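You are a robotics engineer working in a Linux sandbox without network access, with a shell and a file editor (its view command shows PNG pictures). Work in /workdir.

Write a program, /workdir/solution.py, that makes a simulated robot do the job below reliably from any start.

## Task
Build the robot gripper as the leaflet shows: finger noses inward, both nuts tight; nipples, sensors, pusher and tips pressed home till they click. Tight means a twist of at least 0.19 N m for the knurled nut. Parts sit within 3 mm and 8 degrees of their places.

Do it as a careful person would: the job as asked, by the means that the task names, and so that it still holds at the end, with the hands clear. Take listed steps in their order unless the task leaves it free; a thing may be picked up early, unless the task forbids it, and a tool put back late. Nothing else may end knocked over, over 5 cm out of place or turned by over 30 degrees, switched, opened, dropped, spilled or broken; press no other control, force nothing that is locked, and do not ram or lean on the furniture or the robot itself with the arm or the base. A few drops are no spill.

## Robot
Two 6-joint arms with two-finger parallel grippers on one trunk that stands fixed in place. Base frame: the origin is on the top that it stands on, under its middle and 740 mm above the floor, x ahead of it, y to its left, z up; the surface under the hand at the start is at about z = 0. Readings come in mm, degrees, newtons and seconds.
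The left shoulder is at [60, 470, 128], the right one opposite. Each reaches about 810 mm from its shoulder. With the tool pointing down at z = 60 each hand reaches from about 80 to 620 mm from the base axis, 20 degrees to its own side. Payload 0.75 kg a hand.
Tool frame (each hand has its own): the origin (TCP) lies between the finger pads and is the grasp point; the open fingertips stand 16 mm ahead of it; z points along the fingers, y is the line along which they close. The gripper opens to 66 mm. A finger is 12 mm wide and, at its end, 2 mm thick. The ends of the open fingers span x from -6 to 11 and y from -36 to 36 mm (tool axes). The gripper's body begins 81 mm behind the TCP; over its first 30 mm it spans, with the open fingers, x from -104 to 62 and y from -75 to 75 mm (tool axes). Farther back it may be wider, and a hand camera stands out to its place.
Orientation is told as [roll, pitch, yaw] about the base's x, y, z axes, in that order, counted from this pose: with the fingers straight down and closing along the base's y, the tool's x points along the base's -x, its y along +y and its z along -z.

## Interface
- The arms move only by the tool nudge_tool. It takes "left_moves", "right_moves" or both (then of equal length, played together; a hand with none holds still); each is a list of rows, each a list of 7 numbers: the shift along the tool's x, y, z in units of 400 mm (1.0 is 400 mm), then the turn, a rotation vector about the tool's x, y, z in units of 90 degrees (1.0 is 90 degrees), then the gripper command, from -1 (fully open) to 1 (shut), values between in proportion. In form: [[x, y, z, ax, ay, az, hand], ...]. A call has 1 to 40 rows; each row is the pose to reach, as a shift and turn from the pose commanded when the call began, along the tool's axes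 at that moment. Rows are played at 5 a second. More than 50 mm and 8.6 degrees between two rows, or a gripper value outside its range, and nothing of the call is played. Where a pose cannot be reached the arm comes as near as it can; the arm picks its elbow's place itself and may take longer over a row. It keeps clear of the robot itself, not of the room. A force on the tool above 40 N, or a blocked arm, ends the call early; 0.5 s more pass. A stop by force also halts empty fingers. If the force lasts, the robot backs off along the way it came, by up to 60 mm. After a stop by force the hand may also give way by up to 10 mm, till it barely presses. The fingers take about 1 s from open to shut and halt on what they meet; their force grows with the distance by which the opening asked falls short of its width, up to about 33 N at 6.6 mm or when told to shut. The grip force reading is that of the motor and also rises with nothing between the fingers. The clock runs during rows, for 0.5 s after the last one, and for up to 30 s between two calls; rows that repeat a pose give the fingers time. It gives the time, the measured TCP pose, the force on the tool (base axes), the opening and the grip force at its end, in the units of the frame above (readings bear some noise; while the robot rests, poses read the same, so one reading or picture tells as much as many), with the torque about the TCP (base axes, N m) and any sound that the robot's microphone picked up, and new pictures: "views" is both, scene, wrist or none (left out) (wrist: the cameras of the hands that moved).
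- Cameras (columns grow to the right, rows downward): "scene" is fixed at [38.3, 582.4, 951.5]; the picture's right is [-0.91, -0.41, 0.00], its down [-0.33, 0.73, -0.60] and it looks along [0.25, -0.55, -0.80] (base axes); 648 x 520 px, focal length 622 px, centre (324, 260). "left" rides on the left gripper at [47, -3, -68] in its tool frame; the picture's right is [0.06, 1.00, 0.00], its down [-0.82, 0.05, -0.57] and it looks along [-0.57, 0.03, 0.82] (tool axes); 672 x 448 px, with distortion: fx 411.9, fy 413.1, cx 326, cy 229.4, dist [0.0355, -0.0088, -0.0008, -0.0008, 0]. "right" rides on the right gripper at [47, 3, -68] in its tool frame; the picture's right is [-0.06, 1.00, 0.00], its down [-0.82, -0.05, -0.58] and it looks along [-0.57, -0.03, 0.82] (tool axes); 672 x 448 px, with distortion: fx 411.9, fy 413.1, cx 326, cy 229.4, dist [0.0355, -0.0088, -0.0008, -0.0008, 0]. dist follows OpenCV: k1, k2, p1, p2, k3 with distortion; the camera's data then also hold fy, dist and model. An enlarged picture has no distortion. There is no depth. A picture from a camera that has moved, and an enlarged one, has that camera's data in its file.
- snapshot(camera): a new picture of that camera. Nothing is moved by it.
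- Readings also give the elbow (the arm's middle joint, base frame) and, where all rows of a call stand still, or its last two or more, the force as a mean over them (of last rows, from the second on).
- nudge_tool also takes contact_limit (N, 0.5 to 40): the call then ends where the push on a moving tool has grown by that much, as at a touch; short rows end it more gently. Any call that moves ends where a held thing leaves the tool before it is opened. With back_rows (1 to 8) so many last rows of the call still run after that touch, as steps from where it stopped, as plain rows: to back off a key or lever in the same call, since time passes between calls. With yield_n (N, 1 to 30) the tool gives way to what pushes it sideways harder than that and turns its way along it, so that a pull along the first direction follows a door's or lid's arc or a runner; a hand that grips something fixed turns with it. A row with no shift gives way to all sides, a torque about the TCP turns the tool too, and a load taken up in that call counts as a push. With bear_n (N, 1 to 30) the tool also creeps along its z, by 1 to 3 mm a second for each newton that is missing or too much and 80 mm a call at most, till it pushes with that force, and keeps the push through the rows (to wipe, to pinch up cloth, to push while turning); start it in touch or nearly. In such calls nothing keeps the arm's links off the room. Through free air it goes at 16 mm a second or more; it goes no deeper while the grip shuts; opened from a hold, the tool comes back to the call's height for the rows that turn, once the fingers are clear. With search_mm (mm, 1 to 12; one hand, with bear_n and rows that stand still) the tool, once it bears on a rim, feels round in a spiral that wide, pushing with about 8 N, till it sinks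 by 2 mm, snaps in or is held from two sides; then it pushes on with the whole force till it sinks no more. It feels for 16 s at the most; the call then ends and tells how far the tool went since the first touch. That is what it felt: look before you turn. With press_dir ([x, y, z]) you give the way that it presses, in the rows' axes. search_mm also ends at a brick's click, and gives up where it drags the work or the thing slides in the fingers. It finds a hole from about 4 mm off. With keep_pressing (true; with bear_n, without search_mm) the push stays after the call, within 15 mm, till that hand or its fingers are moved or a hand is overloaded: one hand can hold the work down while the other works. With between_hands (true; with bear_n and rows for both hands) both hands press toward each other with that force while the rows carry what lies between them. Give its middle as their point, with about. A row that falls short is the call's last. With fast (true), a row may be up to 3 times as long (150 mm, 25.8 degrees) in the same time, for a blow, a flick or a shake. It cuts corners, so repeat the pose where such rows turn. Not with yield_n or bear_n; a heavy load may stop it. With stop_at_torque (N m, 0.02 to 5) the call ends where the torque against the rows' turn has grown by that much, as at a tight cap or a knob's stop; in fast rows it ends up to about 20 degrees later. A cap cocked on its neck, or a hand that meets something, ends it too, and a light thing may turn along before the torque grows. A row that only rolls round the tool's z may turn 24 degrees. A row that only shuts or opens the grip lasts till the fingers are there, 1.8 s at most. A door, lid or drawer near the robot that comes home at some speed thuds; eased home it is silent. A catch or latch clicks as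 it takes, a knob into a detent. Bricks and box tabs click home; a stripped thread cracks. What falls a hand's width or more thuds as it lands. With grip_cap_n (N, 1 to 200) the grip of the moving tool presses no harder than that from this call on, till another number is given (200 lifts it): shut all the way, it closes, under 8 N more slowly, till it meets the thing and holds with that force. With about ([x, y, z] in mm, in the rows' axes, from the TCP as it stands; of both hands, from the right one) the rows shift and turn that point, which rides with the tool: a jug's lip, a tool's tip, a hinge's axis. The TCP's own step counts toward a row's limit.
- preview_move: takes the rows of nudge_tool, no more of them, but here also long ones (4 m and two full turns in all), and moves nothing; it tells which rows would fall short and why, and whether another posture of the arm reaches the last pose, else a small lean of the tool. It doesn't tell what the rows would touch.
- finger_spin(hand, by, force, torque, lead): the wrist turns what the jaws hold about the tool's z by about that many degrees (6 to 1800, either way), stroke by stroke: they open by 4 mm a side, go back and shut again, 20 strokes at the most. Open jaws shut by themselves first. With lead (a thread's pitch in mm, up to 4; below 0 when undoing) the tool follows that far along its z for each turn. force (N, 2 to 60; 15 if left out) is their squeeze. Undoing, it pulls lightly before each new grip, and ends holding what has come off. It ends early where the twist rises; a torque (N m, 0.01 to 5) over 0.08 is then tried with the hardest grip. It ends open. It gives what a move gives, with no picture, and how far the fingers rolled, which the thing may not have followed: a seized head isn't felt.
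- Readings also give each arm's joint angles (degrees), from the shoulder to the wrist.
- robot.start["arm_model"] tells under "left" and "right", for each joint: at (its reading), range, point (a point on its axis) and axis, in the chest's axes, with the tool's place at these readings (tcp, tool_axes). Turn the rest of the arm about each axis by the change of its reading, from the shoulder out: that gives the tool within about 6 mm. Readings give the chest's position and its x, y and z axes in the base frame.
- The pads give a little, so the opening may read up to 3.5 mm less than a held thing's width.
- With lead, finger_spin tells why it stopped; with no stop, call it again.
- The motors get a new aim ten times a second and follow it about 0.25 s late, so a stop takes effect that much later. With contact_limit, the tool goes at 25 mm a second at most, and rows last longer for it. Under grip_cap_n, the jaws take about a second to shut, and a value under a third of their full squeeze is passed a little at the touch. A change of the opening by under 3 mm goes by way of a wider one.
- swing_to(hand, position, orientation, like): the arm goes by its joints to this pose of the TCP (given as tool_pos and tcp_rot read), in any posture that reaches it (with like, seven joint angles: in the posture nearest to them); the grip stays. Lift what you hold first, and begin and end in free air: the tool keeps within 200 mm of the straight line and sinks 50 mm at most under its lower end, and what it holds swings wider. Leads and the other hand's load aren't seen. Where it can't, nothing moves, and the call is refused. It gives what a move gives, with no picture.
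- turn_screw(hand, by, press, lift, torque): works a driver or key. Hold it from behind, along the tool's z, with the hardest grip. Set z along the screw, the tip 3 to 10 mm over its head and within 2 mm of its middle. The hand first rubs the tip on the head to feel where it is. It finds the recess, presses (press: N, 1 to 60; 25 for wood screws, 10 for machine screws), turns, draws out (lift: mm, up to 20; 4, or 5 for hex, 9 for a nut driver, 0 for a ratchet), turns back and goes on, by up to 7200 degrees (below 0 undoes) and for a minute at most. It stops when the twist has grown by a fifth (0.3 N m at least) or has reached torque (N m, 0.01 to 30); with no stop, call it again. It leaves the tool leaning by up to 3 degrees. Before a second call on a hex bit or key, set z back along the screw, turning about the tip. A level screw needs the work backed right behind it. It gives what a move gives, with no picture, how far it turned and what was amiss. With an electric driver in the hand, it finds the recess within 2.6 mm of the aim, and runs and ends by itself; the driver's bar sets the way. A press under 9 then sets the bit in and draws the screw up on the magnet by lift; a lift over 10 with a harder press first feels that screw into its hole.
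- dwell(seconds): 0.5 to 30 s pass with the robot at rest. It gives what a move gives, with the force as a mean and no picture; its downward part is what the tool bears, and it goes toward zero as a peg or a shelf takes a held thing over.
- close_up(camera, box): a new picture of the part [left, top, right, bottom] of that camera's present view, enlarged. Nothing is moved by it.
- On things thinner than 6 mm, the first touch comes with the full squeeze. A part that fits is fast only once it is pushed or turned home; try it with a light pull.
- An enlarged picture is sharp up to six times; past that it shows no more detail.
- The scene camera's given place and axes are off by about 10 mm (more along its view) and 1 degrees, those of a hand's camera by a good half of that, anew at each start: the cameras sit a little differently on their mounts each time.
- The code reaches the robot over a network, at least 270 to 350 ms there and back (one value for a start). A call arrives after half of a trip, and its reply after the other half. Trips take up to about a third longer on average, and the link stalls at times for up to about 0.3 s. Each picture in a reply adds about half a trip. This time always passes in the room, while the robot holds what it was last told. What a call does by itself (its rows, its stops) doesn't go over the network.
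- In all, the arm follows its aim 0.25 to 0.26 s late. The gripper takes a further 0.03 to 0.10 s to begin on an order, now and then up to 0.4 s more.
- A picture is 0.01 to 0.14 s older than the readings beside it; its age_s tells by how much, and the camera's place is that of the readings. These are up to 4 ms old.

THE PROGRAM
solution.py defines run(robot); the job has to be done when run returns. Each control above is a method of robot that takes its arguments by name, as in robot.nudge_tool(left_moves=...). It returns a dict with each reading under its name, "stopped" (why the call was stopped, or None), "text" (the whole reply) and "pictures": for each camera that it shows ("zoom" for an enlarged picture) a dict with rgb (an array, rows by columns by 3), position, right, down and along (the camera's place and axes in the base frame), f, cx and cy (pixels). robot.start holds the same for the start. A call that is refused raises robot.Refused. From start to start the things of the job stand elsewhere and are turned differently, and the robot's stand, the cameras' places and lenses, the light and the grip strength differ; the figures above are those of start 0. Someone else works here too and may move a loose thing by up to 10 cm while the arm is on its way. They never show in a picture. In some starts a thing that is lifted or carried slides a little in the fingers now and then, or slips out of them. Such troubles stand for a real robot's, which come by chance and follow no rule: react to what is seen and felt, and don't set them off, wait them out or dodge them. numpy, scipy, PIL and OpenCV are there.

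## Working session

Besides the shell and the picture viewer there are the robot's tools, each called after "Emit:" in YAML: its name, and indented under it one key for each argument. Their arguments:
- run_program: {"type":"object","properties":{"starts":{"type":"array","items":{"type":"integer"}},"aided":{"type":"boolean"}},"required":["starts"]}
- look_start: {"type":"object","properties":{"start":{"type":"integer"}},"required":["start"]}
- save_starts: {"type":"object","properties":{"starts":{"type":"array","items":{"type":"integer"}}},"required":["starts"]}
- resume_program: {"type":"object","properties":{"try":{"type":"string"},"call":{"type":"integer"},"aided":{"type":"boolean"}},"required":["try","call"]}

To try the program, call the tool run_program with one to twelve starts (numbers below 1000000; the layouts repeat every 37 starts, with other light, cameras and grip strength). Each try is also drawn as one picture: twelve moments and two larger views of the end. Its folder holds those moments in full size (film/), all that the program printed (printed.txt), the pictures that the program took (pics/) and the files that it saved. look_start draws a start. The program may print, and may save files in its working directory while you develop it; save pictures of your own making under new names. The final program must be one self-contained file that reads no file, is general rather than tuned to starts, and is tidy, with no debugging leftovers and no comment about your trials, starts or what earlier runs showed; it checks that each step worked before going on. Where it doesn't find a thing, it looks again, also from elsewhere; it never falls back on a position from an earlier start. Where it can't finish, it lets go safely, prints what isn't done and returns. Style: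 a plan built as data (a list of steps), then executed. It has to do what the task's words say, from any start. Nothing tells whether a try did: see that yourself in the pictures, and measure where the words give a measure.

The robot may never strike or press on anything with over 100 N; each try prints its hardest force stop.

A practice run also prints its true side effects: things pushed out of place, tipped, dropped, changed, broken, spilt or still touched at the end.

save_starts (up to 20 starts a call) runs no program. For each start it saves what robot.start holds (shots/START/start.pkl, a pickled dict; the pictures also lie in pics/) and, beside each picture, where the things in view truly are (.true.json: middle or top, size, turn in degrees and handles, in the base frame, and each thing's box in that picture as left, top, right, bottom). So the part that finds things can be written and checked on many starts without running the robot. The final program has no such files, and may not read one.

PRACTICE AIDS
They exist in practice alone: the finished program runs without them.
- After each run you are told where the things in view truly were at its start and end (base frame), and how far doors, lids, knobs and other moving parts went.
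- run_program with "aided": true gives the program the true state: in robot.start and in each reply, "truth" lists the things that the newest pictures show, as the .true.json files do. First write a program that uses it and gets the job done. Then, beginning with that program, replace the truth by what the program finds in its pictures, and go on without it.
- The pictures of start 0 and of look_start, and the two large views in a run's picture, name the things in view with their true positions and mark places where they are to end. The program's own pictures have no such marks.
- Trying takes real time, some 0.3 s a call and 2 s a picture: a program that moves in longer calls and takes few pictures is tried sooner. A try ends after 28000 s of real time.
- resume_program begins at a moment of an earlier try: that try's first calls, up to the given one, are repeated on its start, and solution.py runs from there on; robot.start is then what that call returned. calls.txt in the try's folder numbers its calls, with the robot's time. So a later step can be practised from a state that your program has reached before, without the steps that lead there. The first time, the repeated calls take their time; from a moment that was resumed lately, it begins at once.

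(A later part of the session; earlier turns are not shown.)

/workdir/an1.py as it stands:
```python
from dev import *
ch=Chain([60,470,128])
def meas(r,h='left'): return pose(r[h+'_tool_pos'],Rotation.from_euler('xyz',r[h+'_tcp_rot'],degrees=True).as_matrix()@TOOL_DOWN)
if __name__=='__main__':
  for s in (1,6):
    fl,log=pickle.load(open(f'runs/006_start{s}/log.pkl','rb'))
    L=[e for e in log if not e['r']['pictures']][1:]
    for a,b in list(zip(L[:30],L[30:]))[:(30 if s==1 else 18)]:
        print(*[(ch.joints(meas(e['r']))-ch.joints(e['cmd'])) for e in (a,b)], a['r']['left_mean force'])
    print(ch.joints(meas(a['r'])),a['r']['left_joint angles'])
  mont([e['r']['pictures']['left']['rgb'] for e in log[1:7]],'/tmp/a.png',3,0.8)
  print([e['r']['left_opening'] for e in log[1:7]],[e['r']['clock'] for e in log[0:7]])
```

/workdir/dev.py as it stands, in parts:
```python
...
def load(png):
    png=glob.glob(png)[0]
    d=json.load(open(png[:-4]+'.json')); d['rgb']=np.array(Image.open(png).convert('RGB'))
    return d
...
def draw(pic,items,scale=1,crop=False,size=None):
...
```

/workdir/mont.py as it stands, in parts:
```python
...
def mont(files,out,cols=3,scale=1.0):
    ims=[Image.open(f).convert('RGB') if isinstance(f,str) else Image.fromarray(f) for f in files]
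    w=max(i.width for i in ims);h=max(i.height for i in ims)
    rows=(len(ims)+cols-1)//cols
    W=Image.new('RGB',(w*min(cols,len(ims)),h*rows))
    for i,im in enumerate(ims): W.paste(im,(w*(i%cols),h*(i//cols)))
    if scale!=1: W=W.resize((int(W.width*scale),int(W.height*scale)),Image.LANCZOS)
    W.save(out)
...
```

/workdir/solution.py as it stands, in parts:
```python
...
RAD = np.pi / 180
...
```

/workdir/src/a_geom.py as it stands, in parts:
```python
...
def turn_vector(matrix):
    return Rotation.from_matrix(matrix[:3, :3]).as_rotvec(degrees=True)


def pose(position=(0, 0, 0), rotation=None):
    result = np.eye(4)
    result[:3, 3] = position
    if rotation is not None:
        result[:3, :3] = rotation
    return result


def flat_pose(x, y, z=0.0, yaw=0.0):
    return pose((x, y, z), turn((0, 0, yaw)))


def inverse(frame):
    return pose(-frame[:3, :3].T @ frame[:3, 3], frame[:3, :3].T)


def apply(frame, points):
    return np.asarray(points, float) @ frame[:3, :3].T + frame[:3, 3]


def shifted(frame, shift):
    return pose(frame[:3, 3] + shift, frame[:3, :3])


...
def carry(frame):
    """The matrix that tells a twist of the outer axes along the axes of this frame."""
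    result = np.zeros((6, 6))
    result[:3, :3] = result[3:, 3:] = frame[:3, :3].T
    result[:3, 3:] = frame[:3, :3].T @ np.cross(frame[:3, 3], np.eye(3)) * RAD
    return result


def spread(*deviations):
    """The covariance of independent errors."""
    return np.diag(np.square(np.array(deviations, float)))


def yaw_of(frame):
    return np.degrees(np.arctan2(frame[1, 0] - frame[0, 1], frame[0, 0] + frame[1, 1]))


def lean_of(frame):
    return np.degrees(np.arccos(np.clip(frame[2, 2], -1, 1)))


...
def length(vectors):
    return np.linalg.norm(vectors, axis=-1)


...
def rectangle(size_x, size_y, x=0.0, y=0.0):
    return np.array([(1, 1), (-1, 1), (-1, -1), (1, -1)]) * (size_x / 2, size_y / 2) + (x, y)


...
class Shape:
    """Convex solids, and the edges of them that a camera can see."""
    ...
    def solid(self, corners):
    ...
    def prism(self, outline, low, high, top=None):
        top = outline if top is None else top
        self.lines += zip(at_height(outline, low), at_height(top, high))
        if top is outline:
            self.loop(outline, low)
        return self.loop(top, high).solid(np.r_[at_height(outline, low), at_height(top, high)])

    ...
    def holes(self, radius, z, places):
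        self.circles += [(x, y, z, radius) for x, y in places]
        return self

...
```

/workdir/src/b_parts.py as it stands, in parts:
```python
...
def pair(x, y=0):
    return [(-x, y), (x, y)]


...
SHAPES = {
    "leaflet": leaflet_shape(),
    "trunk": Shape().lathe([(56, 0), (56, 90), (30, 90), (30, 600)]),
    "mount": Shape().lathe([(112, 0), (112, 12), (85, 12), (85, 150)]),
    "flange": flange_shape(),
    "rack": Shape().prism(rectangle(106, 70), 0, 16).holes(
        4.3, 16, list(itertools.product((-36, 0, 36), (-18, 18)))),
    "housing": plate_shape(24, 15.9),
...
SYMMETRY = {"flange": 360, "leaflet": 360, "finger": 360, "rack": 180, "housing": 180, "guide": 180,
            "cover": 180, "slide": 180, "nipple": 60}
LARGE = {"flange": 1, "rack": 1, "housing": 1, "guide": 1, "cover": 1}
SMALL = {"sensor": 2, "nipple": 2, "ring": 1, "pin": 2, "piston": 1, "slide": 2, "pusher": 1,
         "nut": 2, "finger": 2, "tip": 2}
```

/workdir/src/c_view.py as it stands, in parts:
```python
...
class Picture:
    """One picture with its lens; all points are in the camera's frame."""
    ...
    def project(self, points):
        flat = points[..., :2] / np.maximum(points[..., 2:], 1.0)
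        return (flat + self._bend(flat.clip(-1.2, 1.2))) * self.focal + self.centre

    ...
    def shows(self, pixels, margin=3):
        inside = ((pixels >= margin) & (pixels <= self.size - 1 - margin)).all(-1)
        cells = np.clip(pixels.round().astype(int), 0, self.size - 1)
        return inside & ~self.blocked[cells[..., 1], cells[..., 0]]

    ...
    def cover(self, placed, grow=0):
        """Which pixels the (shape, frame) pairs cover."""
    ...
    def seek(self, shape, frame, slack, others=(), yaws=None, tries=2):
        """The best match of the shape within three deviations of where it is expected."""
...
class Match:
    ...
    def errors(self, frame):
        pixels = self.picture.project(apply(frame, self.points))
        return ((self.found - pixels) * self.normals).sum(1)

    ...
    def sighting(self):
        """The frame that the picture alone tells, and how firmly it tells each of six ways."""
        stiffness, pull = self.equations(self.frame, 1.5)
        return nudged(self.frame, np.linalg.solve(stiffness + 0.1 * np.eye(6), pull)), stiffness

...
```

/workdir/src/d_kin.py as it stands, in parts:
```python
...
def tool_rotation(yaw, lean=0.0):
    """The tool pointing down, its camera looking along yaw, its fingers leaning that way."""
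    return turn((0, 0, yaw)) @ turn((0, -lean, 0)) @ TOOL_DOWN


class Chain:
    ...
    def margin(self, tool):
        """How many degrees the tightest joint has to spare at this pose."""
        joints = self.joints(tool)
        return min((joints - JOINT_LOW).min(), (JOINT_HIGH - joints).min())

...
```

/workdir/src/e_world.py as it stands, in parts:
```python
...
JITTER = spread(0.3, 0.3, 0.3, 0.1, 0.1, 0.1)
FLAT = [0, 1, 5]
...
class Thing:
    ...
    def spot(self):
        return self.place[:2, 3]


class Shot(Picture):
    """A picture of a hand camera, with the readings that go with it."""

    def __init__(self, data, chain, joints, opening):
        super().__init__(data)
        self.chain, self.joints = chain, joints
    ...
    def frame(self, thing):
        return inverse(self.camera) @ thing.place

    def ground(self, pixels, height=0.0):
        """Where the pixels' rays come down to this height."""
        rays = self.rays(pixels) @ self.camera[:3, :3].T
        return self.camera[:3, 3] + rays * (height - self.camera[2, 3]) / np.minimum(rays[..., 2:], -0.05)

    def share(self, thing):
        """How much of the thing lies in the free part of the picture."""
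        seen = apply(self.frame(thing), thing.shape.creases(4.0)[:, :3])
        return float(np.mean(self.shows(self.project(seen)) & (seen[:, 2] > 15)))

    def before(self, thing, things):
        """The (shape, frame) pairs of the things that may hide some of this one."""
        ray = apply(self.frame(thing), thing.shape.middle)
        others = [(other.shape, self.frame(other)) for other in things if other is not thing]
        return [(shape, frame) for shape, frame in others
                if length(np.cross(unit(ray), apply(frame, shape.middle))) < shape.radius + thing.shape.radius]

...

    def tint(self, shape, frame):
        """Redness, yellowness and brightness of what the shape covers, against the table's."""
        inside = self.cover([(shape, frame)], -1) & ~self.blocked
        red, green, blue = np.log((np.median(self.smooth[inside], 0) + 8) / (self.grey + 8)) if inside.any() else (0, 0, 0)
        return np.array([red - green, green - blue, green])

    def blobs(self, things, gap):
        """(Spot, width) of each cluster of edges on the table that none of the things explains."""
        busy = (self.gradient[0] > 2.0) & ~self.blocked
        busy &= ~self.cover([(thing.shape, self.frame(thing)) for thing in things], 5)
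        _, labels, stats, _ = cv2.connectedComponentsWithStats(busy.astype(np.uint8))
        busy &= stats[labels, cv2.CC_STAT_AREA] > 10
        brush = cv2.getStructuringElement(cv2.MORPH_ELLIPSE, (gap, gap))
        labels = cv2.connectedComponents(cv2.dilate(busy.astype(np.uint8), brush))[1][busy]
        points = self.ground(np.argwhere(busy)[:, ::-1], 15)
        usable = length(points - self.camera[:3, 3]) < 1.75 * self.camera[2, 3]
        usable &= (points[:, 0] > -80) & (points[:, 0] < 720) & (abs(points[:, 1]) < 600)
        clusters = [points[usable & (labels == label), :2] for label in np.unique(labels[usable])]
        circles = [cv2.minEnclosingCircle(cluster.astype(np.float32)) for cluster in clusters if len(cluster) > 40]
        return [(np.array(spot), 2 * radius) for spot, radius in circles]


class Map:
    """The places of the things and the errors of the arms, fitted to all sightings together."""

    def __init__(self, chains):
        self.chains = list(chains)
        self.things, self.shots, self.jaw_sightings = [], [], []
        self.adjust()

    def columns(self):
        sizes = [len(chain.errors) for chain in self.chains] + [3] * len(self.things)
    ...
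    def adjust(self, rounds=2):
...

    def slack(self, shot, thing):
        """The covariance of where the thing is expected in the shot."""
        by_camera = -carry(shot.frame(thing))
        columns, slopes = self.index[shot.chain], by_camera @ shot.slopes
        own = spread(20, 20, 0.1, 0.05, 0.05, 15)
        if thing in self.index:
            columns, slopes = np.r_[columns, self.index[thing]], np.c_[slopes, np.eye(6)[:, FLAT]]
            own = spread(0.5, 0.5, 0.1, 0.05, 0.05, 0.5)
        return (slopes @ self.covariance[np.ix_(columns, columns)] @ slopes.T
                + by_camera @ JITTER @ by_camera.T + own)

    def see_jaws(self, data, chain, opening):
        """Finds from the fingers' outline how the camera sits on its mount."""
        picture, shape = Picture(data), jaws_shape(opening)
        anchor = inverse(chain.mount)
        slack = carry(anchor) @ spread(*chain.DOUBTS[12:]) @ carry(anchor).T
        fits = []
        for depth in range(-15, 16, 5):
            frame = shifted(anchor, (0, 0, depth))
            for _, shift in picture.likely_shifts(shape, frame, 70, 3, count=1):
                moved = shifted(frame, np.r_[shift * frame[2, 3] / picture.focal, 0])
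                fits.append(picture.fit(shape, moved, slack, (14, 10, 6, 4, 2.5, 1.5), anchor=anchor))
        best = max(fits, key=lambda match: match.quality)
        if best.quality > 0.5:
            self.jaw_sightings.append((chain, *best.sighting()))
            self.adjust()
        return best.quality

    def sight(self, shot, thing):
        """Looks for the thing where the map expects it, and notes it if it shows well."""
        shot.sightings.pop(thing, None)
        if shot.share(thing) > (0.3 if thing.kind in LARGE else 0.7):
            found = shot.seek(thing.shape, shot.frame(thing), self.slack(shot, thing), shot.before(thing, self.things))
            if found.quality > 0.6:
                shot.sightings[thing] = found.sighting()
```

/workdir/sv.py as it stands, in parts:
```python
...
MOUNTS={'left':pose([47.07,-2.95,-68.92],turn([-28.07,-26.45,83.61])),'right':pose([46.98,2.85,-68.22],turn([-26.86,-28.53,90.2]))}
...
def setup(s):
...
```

```bash
cd /workdir && python3 - <<'E'
s=open('/workdir/src/b_parts.py').read()
s+='''TINTS = {"housing": (0.11, 1.0), "guide": (-0.4, -0.6), "nipple": (0.22, 0.7), "sensor": (-0.45, 0.3),
         "ring": (0.5, 0.55), "tip": (0.9, 0.0)}
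'''
open('/workdir/src/b_parts.py','w').write(s)
s=open('/workdir/src/e_world.py').read()
a=s.index("    def tint(self");b=s.index("    def blobs(self")
s=s[:a]+'''    def coloured_like(self, kind, mask):
        """The share of the masked pixels that have the colour of this kind of thing."""
        logs = np.log((self.smooth[mask] + 8) / (self.grey + 8))
        tint = np.array(TINTS.get(kind, (0, 0)))
        alike = length(logs[:, :2] - logs[:, 1:] - tint) < 0.15 + 0.35 * length(tint)
        if kind in ("cover", "rack", "pusher"):
            alike &= logs[:, 1] > -0.1 if kind == "pusher" else logs[:, 1] < -0.2
        return alike.sum() / max(len(alike), 1)

'''+s[b:]
a=s.index("        labels = cv2.connectedComponents(");b=s.index("class Map")
s=s[:a]+'''        count, labels = cv2.connectedComponents(cv2.dilate(busy.astype(np.uint8), brush))
        for label in range(1, count):
            mask = busy & (labels == label)
            pixels = np.argwhere(mask)[:, ::-1]
            points = self.ground(pixels, 15)
            slant = length(points - self.camera[:3, 3]) / self.camera[2, 3]
            usable = (slant < 1.75) & (abs(points[:, 0] - 320) < 400) & (abs(points[:, 1]) < 600)
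            if usable.sum() > 40:
                spot, radius = cv2.minEnclosingCircle(points[usable, :2].astype(np.float32))
                whole = self.shows(np.argwhere(labels == label)[:, ::-1], 1).all()
                yield Blob(self, mask, np.array(spot), radius, slant.mean() + (not whole))


@dataclass
class Blob:
    shot: Shot
    mask: np.ndarray
    spot: np.ndarray
    radius: float
    awkwardness: float


'''+s[b:]
s=s.replace('"""(Spot, width) of each cluster of edges on the table that none of the things explains."""','"""The clusters of edges on the table that none of the things explains."""')
s=s.replace("        self.things, self.shots, self.jaw_sightings = [], [], []\n","""        self.things, self.shots, self.jaw_sightings = [], [], []
        self.fixtures = [Thing("trunk", pose())]
        self.fixtures += [Thing("mount", flat_pose(*chain.shoulder[:2])) for chain in self.chains]
""")
a=s.index("    def slack(self");b=s.index("    def see_jaws")
s=s[:a]+'''    def slack(self, shot, thing, shift=0.5, yaw=0.5):
        """The covariance of where the thing is expected in the shot, if it may be so far off."""
        by_camera = -carry(shot.frame(thing))
        columns, slopes = self.index[shot.chain], by_camera @ shot.slopes
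        if thing in self.index:
            columns, slopes = np.r_[columns, self.index[thing]], np.c_[slopes, np.eye(6)[:, FLAT]]
        return (slopes @ self.covariance[np.ix_(columns, columns)] @ slopes.T
                + by_camera @ JITTER @ by_camera.T + spread(shift, shift, 0.1, 0.05, 0.05, yaw))

'''+s[b:]
s+='''
    def missing(self, counts):
        kinds = [thing.kind for thing in self.things]
        return [kind for kind, count in counts.items() if kinds.count(kind) < count]

    def guess(self, blob, kind):
        """The best match of this kind of thing to the blob, or None if it is no such thing."""
        shot, shape = blob.shot, SHAPES[kind]
        if blob.radius < 0.35 * shape.radius or shot.coloured_like(kind, blob.mask) < 0.03:
            return None
        trial = Thing(kind, flat_pose(*blob.spot))
        slack = self.slack(shot, trial, min(abs(blob.radius - shape.radius), 90) / 3 + 3, 10)
        others = shot.before(trial, self.things + self.fixtures)
        match = shot.seek(shape, shot.frame(trial), slack, others, SYMMETRY.get(kind, 0), 4)
        trial.place = shot.camera @ match.frame
        colour = shot.coloured_like(kind, shot.cover([(shape, match.frame)], -1) & ~shot.blocked)
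        if match.quality > (0.7 if kind in LARGE else 0.55) and colour > 0.4 and shot.share(trial) > 0.7:
            return match
        return None

    def discover_large(self, shot):
        for kind in self.missing(LARGE):
            for blob in shot.blobs(self.things + self.fixtures, 25):
                match = self.guess(blob, kind)
                if match:
                    self.things.append(Thing(kind, levelled(shot.camera @ match.frame)))
                    shot.sightings[self.things[-1]] = match.sighting()
                    self.adjust()
                    break

    def identify(self, blob, kinds, shots):
        """The thing that explains the blob best, judged in several shots; None if there is none."""
        options = []
        for kind in kinds:
            match = self.guess(blob, kind)
            if match:
                thing = Thing(kind, levelled(blob.shot.camera @ match.frame))
                views = [shot for shot in shots if shot is not blob.shot and shot.share(thing) > 0.9]
                views.sort(key=lambda shot: length(shot.camera[:2, 3] - thing.spot))
                matches = [match] + [
                    shot.seek(thing.shape, shot.frame(thing), self.slack(shot, thing, 1, 2),
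                              shot.before(thing, self.things + self.fixtures)) for shot in views[:3]]
                matches = [view for view in matches if view is match or len(view.points) > 10]
                options.append((np.mean([view.evidence for view in matches]),
                                np.mean([view.quality for view in matches]), thing))
        LOG.append((blob.spot.round(), round(blob.radius), [(o[2].kind, round(float(o[0]), 1), round(float(o[1]), 2)) for o in options]))
        options = [option for option in options if option[1] > 0.58]
        return max(options, key=lambda option: option[0])[2] if options else None

    def discover_small(self, shots):
        blobs = [blob for shot in shots for blob in shot.blobs(self.things + self.fixtures, 9)]
        for blob in sorted(blobs, key=lambda blob: blob.awkwardness + blob.radius / 100):
            if self.missing(SMALL) and blob.radius < 70 and self.is_free(blob.spot):
                thing = self.identify(blob, SMALL, shots)
                if thing and self.is_free(thing.spot):
                    self.things.append(thing)

    def is_free(self, spot):
        point = np.array([[*spot, 5.0]])
        return all(thing.distances(point)[0] > 8 for thing in self.things + self.fixtures)

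    def find_leaflet(self, data):
        picture, shape = Picture(data), SHAPES["leaflet"]
        axes = Rotation.from_matrix(np.transpose([data["right"], data["down"], data["along"]]))
        camera = pose(data["position"], axes.as_matrix())
        best = max((picture.seek(shape, inverse(camera) @ flat_pose(x, y), spread(25, 25, 10, 1, 1, 4))
                    for x in (470, 560, 650) for y in (-200, -100, 0, 100, 200, 300)),
                   key=lambda match: match.evidence)
        place = camera @ best.frame
        ray = place[:3, 3] - camera[:3, 3]
        return Thing("leaflet", levelled(shifted(place, -ray * place[2, 3] / ray[2]))), best.quality
LOG=[]
'''
s=s.replace('''        return self.place[:2, 3]
''','''        return self.place[:2, 3]

    def distances(self, points):
        """About how far each point is from the thing."""
        own = apply(inverse(self.place), points)
        planes = self.shape.planes
        return (planes[..., :3] @ own.T + planes[..., 3:]).max(1).min(0)
''')
open('/workdir/src/e_world.py','w').write(s)
s=open('/workdir/src/a_geom.py').read()
s=s.replace('''def lean_of''','''def levelled(frame, height=0.0):
    return flat_pose(frame[0, 3], frame[1, 3], height, yaw_of(frame))


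def lean_of''')
open('/workdir/src/a_geom.py','w').write(s)
E
cat > an11.py <<'E'
from sv import *
for s in map(int,sys.argv[1:]):
    t0=time.time();M,ch,TT,sc=setup(s);LOG.clear()
    lf,q=M.find_leaflet(sc['pictures']['scene']);M.things.append(lf);M.adjust();print('== start',s,'leaflet',lf.spot,round(yaw_of(lf.place),1),round(q,2),round(time.time()-t0))
    for p in range(2):
        for sh in M.shots:
            for t in M.things[1:]:
                if t not in sh.sightings: M.sight(sh,t)
            if sh.sightings: M.adjust()
            M.discover_large(sh)
        print([t.kind for t in M.things],round(time.time()-t0))
    for sh in sorted(M.shots,key=lambda sh:-sh.share(lf))[:6]:
        m=sh.seek(lf.shape,sh.frame(lf),M.slack(sh,Thing('leaflet',lf.place),8,1.5));W=sh.camera@m.frame;print('   lf',round(sh.share(lf),2),round(m.quality,2),W[:3,3],turn_vector(W))
    for p in range(2):
        M.discover_small(M.shots);print(M.missing(SMALL),round(time.time()-t0))
    for t in M.things[1:]:
        d=min([length(t.spot-u.spot) for u in TT if u.kind==t.kind]+[999]);print(t.kind,t.spot.round() if d>12 else '',end='; ')
    print()
    for l in LOG:
        if len(l[2])!=1 or l[2][0][2]<.68: print('   ',*l)
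E
OMP_NUM_THREADS=1 python3 an11.py 6 > /tmp/o1 & OMP_NUM_THREADS=1 python3 an11.py 19; wait; cat /tmp/o1
```

```text
== start 19 leaflet [483.   121.09] 1.2 0.93 3
['leaflet', 'guide', 'cover', 'flange'] 24
['leaflet', 'guide', 'cover', 'flange'] 41
   lf 0.42 0.9 [471.23 108.7   -0.12] [ 0.01  0.03 -0.84]
   lf 0.33 0.87 [479.94 105.15   0.03] [-0.03  0.   -1.05]
   lf 0.33 0.94 [474.65 106.48   0.11] [-0.03  0.   -0.86]
   lf 0.31 0.92 [476.03 100.15  -0.08] [-0.03  0.01 -1.12]
   lf 0.25 0.66 [470.18 103.94  -0.19] [ 0.07  0.05 -3.41]
   lf 0.25 0.98 [477.28 121.22  -0.18] [ 0.02  0.02 -0.84]
[] 57
[] 58
guide ; cover ; flange ; nipple ; pin ; sensor ; pusher [ 333. -225.]; tip [ 419. -123.]; sensor ; tip [391. -16.]; nut ; nut ; ring ; finger ; pin ; slide ; slide ; nipple ; piston ; finger ; 
    [ 359. -143.] 5 []
    [212. -58.] 6 [('pin', 0.2, 0.45)]
    [ 69. 277.] 6 []
    [347.  87.] 5 []
    [ 357. -143.] 5 []
    [ 174. -134.] 6 []
    [ 212. -134.] 6 []
    [ 342. -284.] 11 [('nipple', 3.0, 0.81), ('pin', 0.7, 0.52)]
    [ 174. -133.] 6 []
    [211. -96.] 6 []
    [211. -57.] 6 []
    [ 211. -134.] 6 []
    [174. -96.] 6 []
    [212. -96.] 6 []
    [331. 224.] 12 [('pin', 2.5, 0.82), ('finger', -0.0, 0.4)]
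    [173. 158.] 12 [('sensor', 1.9, 0.63)]
    [ 213. -133.] 6 []
    [175. -95.] 6 []
    [212. -58.] 7 []
    [ 332. -225.] 15 [('pusher', 2.5, 0.76), ('nut', 0.9, 0.53)]
    [174. -58.] 6 []
    [173. -95.] 6 []
    [335. 167.] 14 [('sensor', 2.1, 0.65)]
    [ 173. -134.] 6 []
    [212. -58.] 7 []
    [213. -95.] 6 []
    [175. -56.] 6 []
    [212. -59.] 7 []
    [212. -96.] 7 []
    [213. -56.] 6 []
    [348. -92.] 25 [('slide', 4.6, 0.79), ('finger', 1.3, 0.5)]
    [212. -97.] 7 []
    [136.  99.] 27 [('pin', 0.5, 0.48), ('slide', 4.1, 0.75), ('pusher', 0.5, 0.48)]
    [ 175. -132.] 7 []
    [239. 201.] 20 []
    [ 213. -132.] 7 []
    [175. -93.] 7 []
    [190.  37.] 13 []
    [ 685. -511.] 15 []
    [ 97. -13.] 30 [('pin', 0.9, 0.56), ('piston', 4.2, 0.75), ('finger', 0.0, 0.4)]
    [174. -95.] 8 []
    [212. -97.] 8 []
    [380.   4.] 11 []
    [ 251. -201.] 11 [('nipple', 1.2, 0.58)]
    [ 416. -244.] 17 [('pin', 0.8, 0.56)]
    [ 243. -196.] 8 []
    [131. 163.] 62 [('sensor', 1.7, 0.64), ('pusher', -1.3, 0.2), ('nut', -0.2, 0.38), ('finger', 3.2, 0.68)]
== start 6 leaflet [508.65 155.05] -3.8 0.88 3
['leaflet', 'guide', 'flange', 'cover', 'housing'] 25
['leaflet', 'guide', 'flange', 'cover', 'housing', 'rack'] 32
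   lf 0.41 0.89 [508.   146.56   0.44] [ 0.09  0.   -2.18]
   lf 0.34 0.83 [507.96 144.63   0.01] [-0.02  0.   -2.24]
   lf 0.31 0.94 [510.79 137.86  -0.02] [-0.03 -0.   -2.36]
   lf 0.29 0.97 [508.49 144.58   0.1 ] [-0.02 -0.01 -2.15]
   lf 0.25 0.64 [505.05 142.96   0.14] [-0.04  0.01 -2.12]
   lf 0.24 0.86 [509.99 148.27  -0.03] [ 0.    0.01 -2.26]
['ring'] 57
[] 64
guide ; flange ; cover ; housing ; rack [557. -57.]; pin ; tip [318. -92.]; sensor ; sensor ; nipple ; nut [ 494. -274.]; tip [ 431. -238.]; nipple ; pusher [420. -33.]; slide ; piston ; nut ; finger ; pin ; finger ; pusher [ 618. -131.]; slide ; ring ; 
    [ 382. -383.] 5 []
    [ 225. -180.] 6 []
    [ 495. -275.] 5 []
    [ 225. -142.] 6 []
    [ 263. -179.] 6 []
    [ 225. -105.] 6 []
    [ 224. -104.] 6 []
    [ 263. -141.] 6 []
    [ 263. -178.] 6 []
    [ 224. -103.] 6 []
    [308. -41.] 14 [('sensor', 1.9, 0.63)]
    [ 225. -144.] 6 []
    [ 495. -272.] 5 []
    [ 225. -180.] 6 []
    [ 263. -105.] 6 []
    [ 263. -103.] 6 []
    [ 225. -141.] 6 []
    [ 342. -136.] 14 [('sensor', 2.1, 0.67)]
    [ 263. -140.] 6 []
    [ 263. -143.] 6 []
    [359.  10.] 15 []
    [ 225. -182.] 6 []
    [ 224. -103.] 6 []
    [ 263. -179.] 6 []
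    [ 261. -104.] 7 []
    [ 261. -142.] 7 []
    [ 263. -141.] 6 []
    [ 261. -180.] 7 []
    [ 263. -181.] 6 []
    [ 263. -102.] 6 []
    [ 224. -104.] 7 []
    [ 225. -102.] 6 []
    [ 225. -178.] 7 []
    [ 263. -104.] 7 []
    [493. -76.] 11 []
    [ 225. -142.] 7 []
    [ 225. -140.] 7 []
    [ 263. -142.] 7 []
    [ 262. -143.] 7 []
    [ 170. -219.] 30 [('finger', 3.1, 0.67)]
    [288. 156.] 33 []
    [354.  11.] 32 []
    [209.  97.] 22 []
    [ 593. -136.] 36 [('pin', 0.7, 0.52), ('finger', 3.8, 0.76)]
    [ 225. -143.] 8 []
    [486. -73.] 16 [('slide', 0.5, 0.48)]
    [ 482. -117.] 15 [('pin', 0.1, 0.43)]
    [480. -95.] 12 [('pin', 0.6, 0.52)]
    [ 484. -245.] 14 []
    [ 476. -248.] 14 []
    [369. -47.] 55 [('pin', 2.0, 0.81), ('slide', 3.7, 0.79), ('pusher', 2.1, 0.72)]
    [273. -87.] 9 []
    [ 146. -309.] 16 []
    [ 142. -307.] 16 []
    [ 225. -140.] 6 []
    [ 262. -103.] 6 []
    [ 252. -424.] 26 [('pin', 1.1, 0.58), ('slide', 5.7, 0.9), ('pusher', 1.4, 0.58)]
    [ 207. -107.] 8 []
    [ 483. -100.] 5 []
    [267. -72.] 8 []
    [506. 339.] 19 [('slide', 1.0, 0.51)]
    [ 225. -141.] 7 []
    [ 265. -204.] 11 []
    [ 267. -198.] 21 []
    [ 243. -110.] 48 [('finger', -1.1, 0.33)]
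    [510. 293.] 63 [('pin', 0.0, 0.41), ('piston', 0.2, 0.46), ('pusher', 0.4, 0.49)]
    [ 244. -141.] 69 []
    [492. 247.] 35 []
    [ 240. -143.] 69 []
    [ 249. -143.] 69 [('finger', -1.0, 0.32)]
    [ 308. -580.] 61 []
    [494. 314.] 43 [('pin', 0.8, 0.61), ('finger', 1.1, 0.51)]
    [ 576. -584.] 69 []
    [ 567. -128.] 15 []
    [351.  -5.] 22 [('slide', 3.6, 0.79), ('nut', 0.0, 0.41), ('finger', -0.8, 0.35)]
    [487. 229.] 67 []
    [234. -75.] 37 []
    [ 554. -577.] 49 []
    [ 225. -180.] 6 []
    [ 225. -142.] 6 []
    [ 263. -179.] 6 []
    [ 225. -105.] 6 []
    [ 224. -104.] 6 []
    [ 263. -141.] 6 []
    [ 263. -178.] 6 []
    [ 224. -103.] 6 []
    [ 148. -233.] 6 []
    [ 225. -144.] 6 []
    [ 225. -180.] 6 []
    [ 263. -105.] 6 []
    [ 152. -236.] 7 []
    [ 263. -103.] 6 []
    [ 176. -243.] 9 []
    [ 225. -141.] 6 []
    [313. -53.] 10 []
    [ 263. -140.] 6 []
    [ 263. -143.] 6 []
    [359.  10.] 15 []
    [ 225. -182.] 6 []
    [375. -90.] 4 []
    [ 224. -103.] 6 []
    [ 263. -179.] 6 []
    [ 261. -104.] 7 []
    [ 261. -142.] 7 []
    [ 263. -141.] 6 []
    [ 261. -180.] 7 []
    [ 263. -181.] 6 []
    [ 263. -102.] 6 []
    [ 224. -104.] 7 []
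    [ 225. -102.] 6 []
    [ 225. -178.] 7 []
    [ 263. -104.] 7 []
    [493. -76.] 11 []
    [ 225. -142.] 7 []
    [ 225. -140.] 7 []
    [ 263. -142.] 7 []
    [ 262. -143.] 7 []
    [288. 156.] 33 []
    [354.  11.] 32 []
    [209.  97.] 22 []
    [ 225. -143.] 8 []
    [486. -73.] 16 [('slide', 0.5, 0.48)]
    [ 484. -245.] 14 []
```

```bash
cd /workdir && cat >> sv.py <<'E'
def seeded(s):
    M,ch,TT,sc=setup(s)
    M.things=[Thing(t.kind,t.place.copy()) for t in TT if t.kind in LARGE];M.adjust()
    for p in range(2):
        for sh in M.shots:
            for t in M.things: M.sight(sh,t)
            if p==0 and sh.sightings: M.adjust()
        M.adjust(3)
        if p==0:
            M.things+=[Thing(t.kind,t.place.copy()) for t in TT if t.kind in SMALL];M.adjust();n=36+12;M.covariance[n:,n:]/=100
    return M,ch,TT,sc
E
cat > an12.py <<'E'
from sv import *
from scipy.optimize import minimize
for s,c in((19,(194,-95)),(6,(244,-142))):
    M,ch,TT,sc=seeded(s)
    def mk(p): return Shape().prism(rectangle(p[3],p[4]),0,p[5]).holes(p[7],p[5],list(itertools.product((-p[6],0,p[6]),(-p[6]/2,p[6]/2))))
    def ml(p):
        sh=Shape();W,D,H=p[3:]; c=np.array([(0,-W/2,0),(0,W/2,0),(D,W/2,H),(D,-W/2,H)],float); sh.lines=list(zip(c,np.roll(c,1,0)))
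        return sh.solid(np.r_[c,[(2*D,-W/2,0),(2*D,W/2,0)]])
    def cost(p,f,S,reach):
        sh=f(p);P=flat_pose(p[0],p[1],0,p[2]);E=[]
        for x in S:
            m=x.match(sh,inverse(x.camera)@P,reach);E+=list(m.clear**2*np.exp(-(m.errors(m.frame)/reach*2)**2))
        return -np.mean(E)
    p=np.array([*c,90,112,74,16,38,4.3]);S=sorted(M.shots,key=lambda x:-x.share(Thing('rack',flat_pose(*c,0,90))))[:4]
    for reach in(8,3):
        r=minimize(cost,p,(mk,S,reach),method='Powell',options=dict(maxiter=3,xtol=.05));p=r.x;print(p,r.fun)
    if s==19:
        h=[t for t in M.things if t.kind=='housing'][0];print(h.spot,[round(x.share(h),2) for x in M.shots])
        S=sorted(M.shots,key=lambda x:-x.share(h))[:2]
        ims=[draw(x,[(t.shape,x.frame(t)) for t in [h]+M.fixtures]) for x in S]
        lf=Thing('leaflet',flat_pose(474,108,0,-.9));S=sorted(M.shots,key=lambda x:-x.share(lf))[:7]
        ims+=[draw(x,[(lf.shape,x.frame(lf))]) for x in S[:3]+S[5:6]]
        mont(ims,'/tmp/a.png',3,.85)
E
python3 an12.py
```

```text
[191.53 -95.27  89.94 111.46  74.2   15.44  37.9    3.82] -0.8290426488529248
[191.83 -95.26  89.9  111.6   73.57  15.61  37.92   3.84] -0.722379288441773
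[100.62 305.2 ] [0.0, 0.12, 0.51, 0.0, 0.0, 0.0, 0.0, 0.0, 0.0, 0.0, 0.0, 0.0, 0.32, 0.0, 0.0, 0.0, 0.0, 0.36, 0.0, 0.0, 0.0, 0.0, 0.0, 0.0, 0.0, 0.67, 0.0, 0.0]
[ 242.56 -141.28   90.52  111.69   73.39   16.32   37.96    4.05] -0.8247323473061561
[ 242.6  -141.29   90.46  111.72   73.12   16.48   37.95    3.91] -0.7350750010124181
```

View /tmp/a.png

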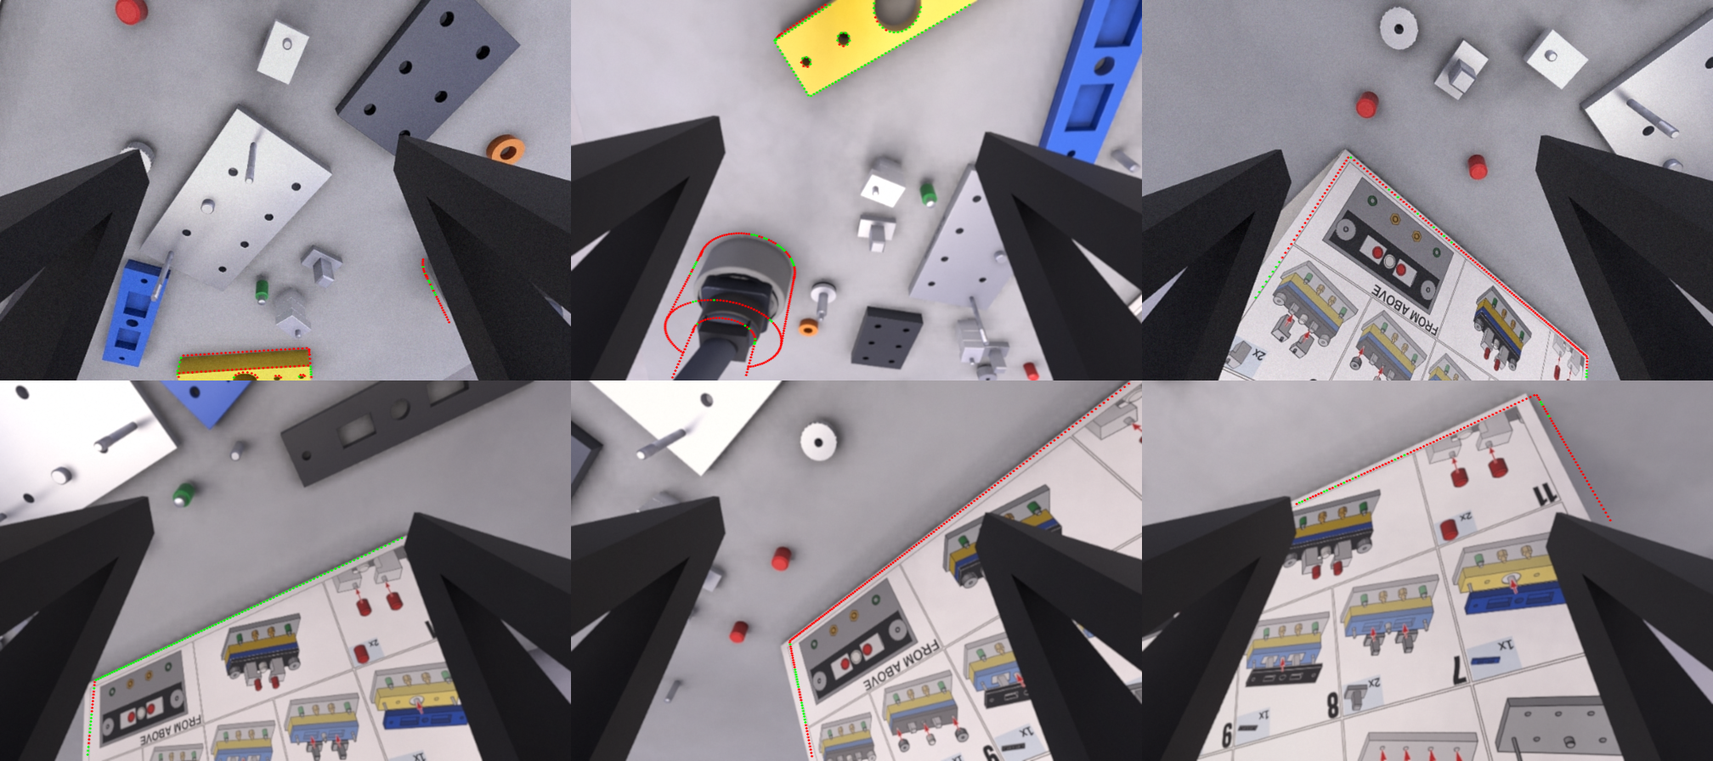

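```bash
cd /workdir && sed -i 's/rectangle(106, 70)/rectangle(111.7, 73.7)/; s/4.3, 16, list(itertools.product((-36, 0, 36), (-18, 18)))/4.1, 16, list(itertools.product((-38, 0, 38), (-19, 19)))/; s/\[(56, 0), (56, 90), (30, 90), (30, 600)\]/[(56, 0), (56, 40), (42, 40), (42, 100), (25, 100), (25, 600)]/' src/b_parts.py && cat > an13.py <<'E'
from sv import *
from scipy.optimize import minimize
M,ch,TT,sc=seeded(19)
def ml(p):
    sh=Shape();W,D=p[3:];H=260; c=np.array([(0,-W/2,0),(0,W/2,0),(D,W/2,H),(D,-W/2,H)],float); sh.lines=list(zip(c,np.roll(c,1,0)))
    return sh.solid(np.r_[c,[(2*D,-W/2,0),(2*D,W/2,0)]])
lf=Thing('leaflet',flat_pose(474,108,0,-.9));S=sorted(M.shots,key=lambda x:-x.share(lf))[:8]
def cost(p,reach):
    sh=ml(p);P=flat_pose(p[0],p[1],0,p[2]);E=[]
    for x in S:
        m=x.match(sh,inverse(x.camera)@P,reach);E+=list(m.clear**2*np.exp(-(m.errors(m.frame)/reach*2)**2))
    return -np.mean(E)
for D in(130,150):
  p=np.array([470,100,-.9,420,D])
  for reach in(6,3):
    r=minimize(cost,p,(reach,),method='Nelder-Mead',options=dict(maxfev=200,initial_simplex=np.r_[[p],p+np.diag([2,2,.3,3,8])]));p=r.x;print(p,r.fun)
pic=M.shots[0]
X=np.array([(x,y,15) for x in range(0,650,25) for y in range(-510,490,25)],float)
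d=np.minimum(length(X[:,:2]-(60,470)),length(X[:,:2]-(60,-470)))
X=X[(d>150)&(d<660)&(length(X[:,:2])>80)&~((X[:,0]>560)&(X[:,1]>-50))]
def P(h,r,az,yaw,lean,z=235):
    s=-1 if h=='left' else 1
    return pose([60+r*np.cos(s*az*RAD),ch[h].shoulder[1]+r*np.sin(s*az*RAD),z],tool_rotation(s*(az+yaw),lean))
V=[];C=[]
for v in itertools.product((180,240,300,360,420,470),range(-5,95,10),range(-150,151,30),(-15,0,15)):
    T=P('right',*v)
    if ch['right'].margin(T)<6 or T[0,3]>430 or length(T[:2,3])<200: continue
    c=0
    for h in ch:
        Cm=P(h,*v)@MOUNTS[h];ok=length(X-Cm[:3,3])/Cm[2,3]<1.42
        for o in((28,0,0),(-28,0,0),(0,28,0),(0,-28,0)):
            Y=apply(inverse(Cm),X+o);ok&=pic.shows(pic.project(Y))&(Y[:,2]>10)
        c=c+ok*1
    V.append(v);C.append(c)
C=np.array(C);w=np.where(X[:,1]<250,1,.4);val=np.array([0,1,1.45,1.55]+[1.55]*40);print(len(V),len(X))
for N in(12,14):
    sel=[]
    for it in range(N*5):
        if len(sel)==N: sel.pop(0)
        base=C[sel].sum(0);sel.append(int(np.argmax(val[base+C]@w)))
    n=C[sel].sum(0);print(sorted(V[i] for i in sel),np.bincount(n),X[n==0,:2].astype(int).tolist())
E
python3 an13.py
```

```text
[470.59  99.99  -0.65 420.21 126.59] -0.7504984438285578
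[470.39 100.15  -0.75 420.36 127.17] -0.6025548536379121
[470.73 100.89  -0.6  421.02 153.71] -0.743072609607747
[470.5  100.21  -0.74 422.95 160.44] -0.5995793202623576
1437 839
[(180, -5, 30, -15), (240, 45, -120, -15), (300, 15, 0, -15), (300, 45, 120, -15), (300, 55, 90, -15), (300, 55, 120, -15), (360, 5, 0, -15), (420, 35, -60, -15), (420, 45, -30, -15), (420, 55, -30, -15), (470, 45, -60, -15), (470, 55, 90, -15)] [  0   8 168 400 226  32   5] []
[(180, 15, 0, -15), (240, 35, 150, -15), (300, -5, 30, -15), (300, 5, 0, -15), (300, 45, -150, -15), (300, 45, 120, -15), (300, 65, 0, -15), (360, 25, -30, -15), (360, 65, 150, -15), (420, 35, -30, -15), (420, 35, 30, -15), (420, 45, -30, -15), (420, 55, -30, -15), (470, 65, 120, -15)] [  0   0  63 358 302  96  17   3] []
```

```bash
cd /workdir && cat > an14.py <<'E'
from sv import *
sites={'sens':pair(63,-32),'nip':pair(21,-32),'mid':[(0,22)],'pin':pair(42,22),'nut':pair(74,22),'fing':pair(33,22)}
for s in range(20):
    T={}
    for f in glob.glob(f'shots/{s}/pics/*.true.json'):
        for t in json.load(open(f))['things']: T[tuple(t['centre'])]=t
    fl=[t for t in T.values() if 'flange' in t['name']]
    if not fl: print(s,'none');continue
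    F=flat_pose(*fl[0]['centre'][:2],0,fl[0]['yaw'])
    print(s,fl[0]['centre'][:2],fl[0]['yaw'],' '.join(k+':'+','.join('%d/%d'%tuple(length(apply(F,(*p,0))[:2]-(60,y)) for y in(470,-470)) for p in v) for k,v in sites.items() if k in('sens','mid','nut','fing')))
d=pickle.load(open('shots/0/start.pkl','rb'));print(d['arm_model']['left'])
E
python3 an14.py; cat an5.py
```

```text
0 [291.0, -17.0] -85.0 sens:468/548,589/438 mid:547/520 nut:479/583,616/461 fing:516/548,577/493
1 [364.0, 141.0] -81.0 sens:377/717,486/612 mid:460/695 nut:403/755,522/637 fing:434/722,487/669
2 [345.0, 143.0] -68.0 sens:363/698,485/610 mid:441/692 nut:373/743,510/645 fing:410/714,472/670
3 [338.0, 98.0] -101.0 sens:399/686,487/563 mid:480/638 nut:436/709,531/568 fing:460/670,502/606
4 [384.0, 128.0] -70.0 sens:400/701,519/614 mid:480/696 nut:414/746,547/651 fing:450/718,510/675
5 [195.0, 63.0] 137.0 sens:472/552,358/609 mid:439/530 nut:504/497,378/571 fing:468/514,411/547
6 [309.0, 82.0] -17.0 sens:438/568,530/585 mid:447/627 nut:391/622,507/640 fing:421/624,473/632
7 [202.0, -85.0] 124.0 sens:623/405,502/474 mid:580/392 nut:649/352,512/441 fing:611/373,550/413
8 [345.0, 155.0] 144.0 sens:481/709,357/732 mid:429/665 nut:501/654,358/684 fing:461/659,398/672
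9 [246.0, 50.0] -2.0 sens:466/505,517/545 mid:439/573 nut:411/556,477/599 fing:425/564,455/583
10 [197.0, 44.0] -12.0 sens:449/500,508/507 mid:428/553 nut:395/555,471/562 fing:412/553,446/556
11 [347.0, 121.0] -90.0 sens:383/701,484/586 mid:466/666 nut:413/733,523/602 fing:441/696,491/637
12 [324.0, 13.0] -19.0 sens:505/511,596/533 mid:513/572 nut:458/564,572/588 fing:488/567,539/578
13 [303.0, 87.0] -101.0 sens:386/663,481/539 mid:468/612 nut:420/684,523/541 fing:446/644,492/580
14 [376.0, 104.0] -43.0 sens:426/643,550/611 mid:481/676 nut:407/697,555/662 fing:448/685,514/669
15 [243.0, 39.0] 6.0 sens:485/486,519/544 mid:447/560 nut:430/533,475/595 fing:438/547,458/575
16 [255.0, 161.0] 111.0 sens:433/633,312/729 mid:361/647 nut:435/589,288/707 fing:394/620,329/673
17 [277.0, 15.0] 50.0 sens:561/462,511/585 mid:484/537 nut:520/468,457/608 fing:499/506,470/569
18 [303.0, -1.0] -93.0 sens:459/575,571/457 mid:541/537 nut:480/604,605/472 fing:513/567,569/508
19 [248.0, 96.0] -92.0 sens:347/649,462/527 mid:429/602 nut:368/673,494/533 fing:401/634,458/571
{'at': [0.27, -3.83, 0.0, 92.64, -0.1, 92.34, 0.26], 'range': [[-175.0, 175.0], [-104.0, 70.0], [0.0, 0.0], [2.0, 178.0], [-175.0, 175.0], [-105.0, 126.0], [-175.0, 175.0]], 'point': [[60.0, 470.0, -48.0], [60.0, 470.0, 0.0], [60.0, 470.0, 0.0], [99.4, 469.8, 303.3], [299.3, 468.9, 307.5], [399.3, 468.4, 309.6], [397.2, 468.6, 204.9]], 'axis': [[0.0, 0.0, -1.0], [0.0048, 1.0, 0.0], [0.0, 0.0, 0.0], [0.0048, 1.0, 0.0], [-0.9998, 0.0048, -0.0208], [0.0047, 1.0, 0.0018], [0.0201, -0.0019, 0.9998]], 'slides': [False, False, False, False, False, False, False], 'tcp': [395.4, 468.8, 109.9], 'tool_axes': [[-0.9998, -0.0006, 0.0193], [-0.0006, 1.0, 0.0019], [-0.0193, 0.0019, -0.9998]]}
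from an1 import *
im=np.full((900,1500,3),255,np.uint8)
for k,s in enumerate((1,6)):
    fl,log=pickle.load(open(f'runs/006_start{s}/log.pkl','rb'))
    L=[e for e in log if not e['r']['pictures']][1:]
    q=np.array([ch.joints(meas(e['r'])) for e in L]);qc=np.array([ch.joints(e['cmd']) for e in L])
    tau=np.array([ch.levers(a)@e['r']['left_wrist_force']+ch.walk(a)[2]@e['r']['left_ft_torque'] for a,e in zip(q,L)])
    for j in range(6):
        d=(q-qc)[:,j];A=np.c_[d,np.arange(60)<30,np.arange(60)>=30];c=np.linalg.lstsq(A,tau[:,j])[0]
        print(s,j,c,(tau[:,j]-A@c).std())
        for y,col in((d-d.mean(),(255,0,0)),((tau[:,j]-tau[:,j].mean())/[10,4,4,1,1,.5][j],(0,0,255)),(np.r_[0,np.diff(q[:,j])].clip(-.7,.7),(0,160,0))):
            cv2.polylines(im,[np.c_[np.arange(60)*12+k*750,75+150*j-y*75].astype(np.int32)],False,col,1,cv2.LINE_AA)
        cv2.line(im,(0,75+150*j),(1500,75+150*j),(200,200,200))
Image.fromarray(im).save('/tmp/a.png')
```

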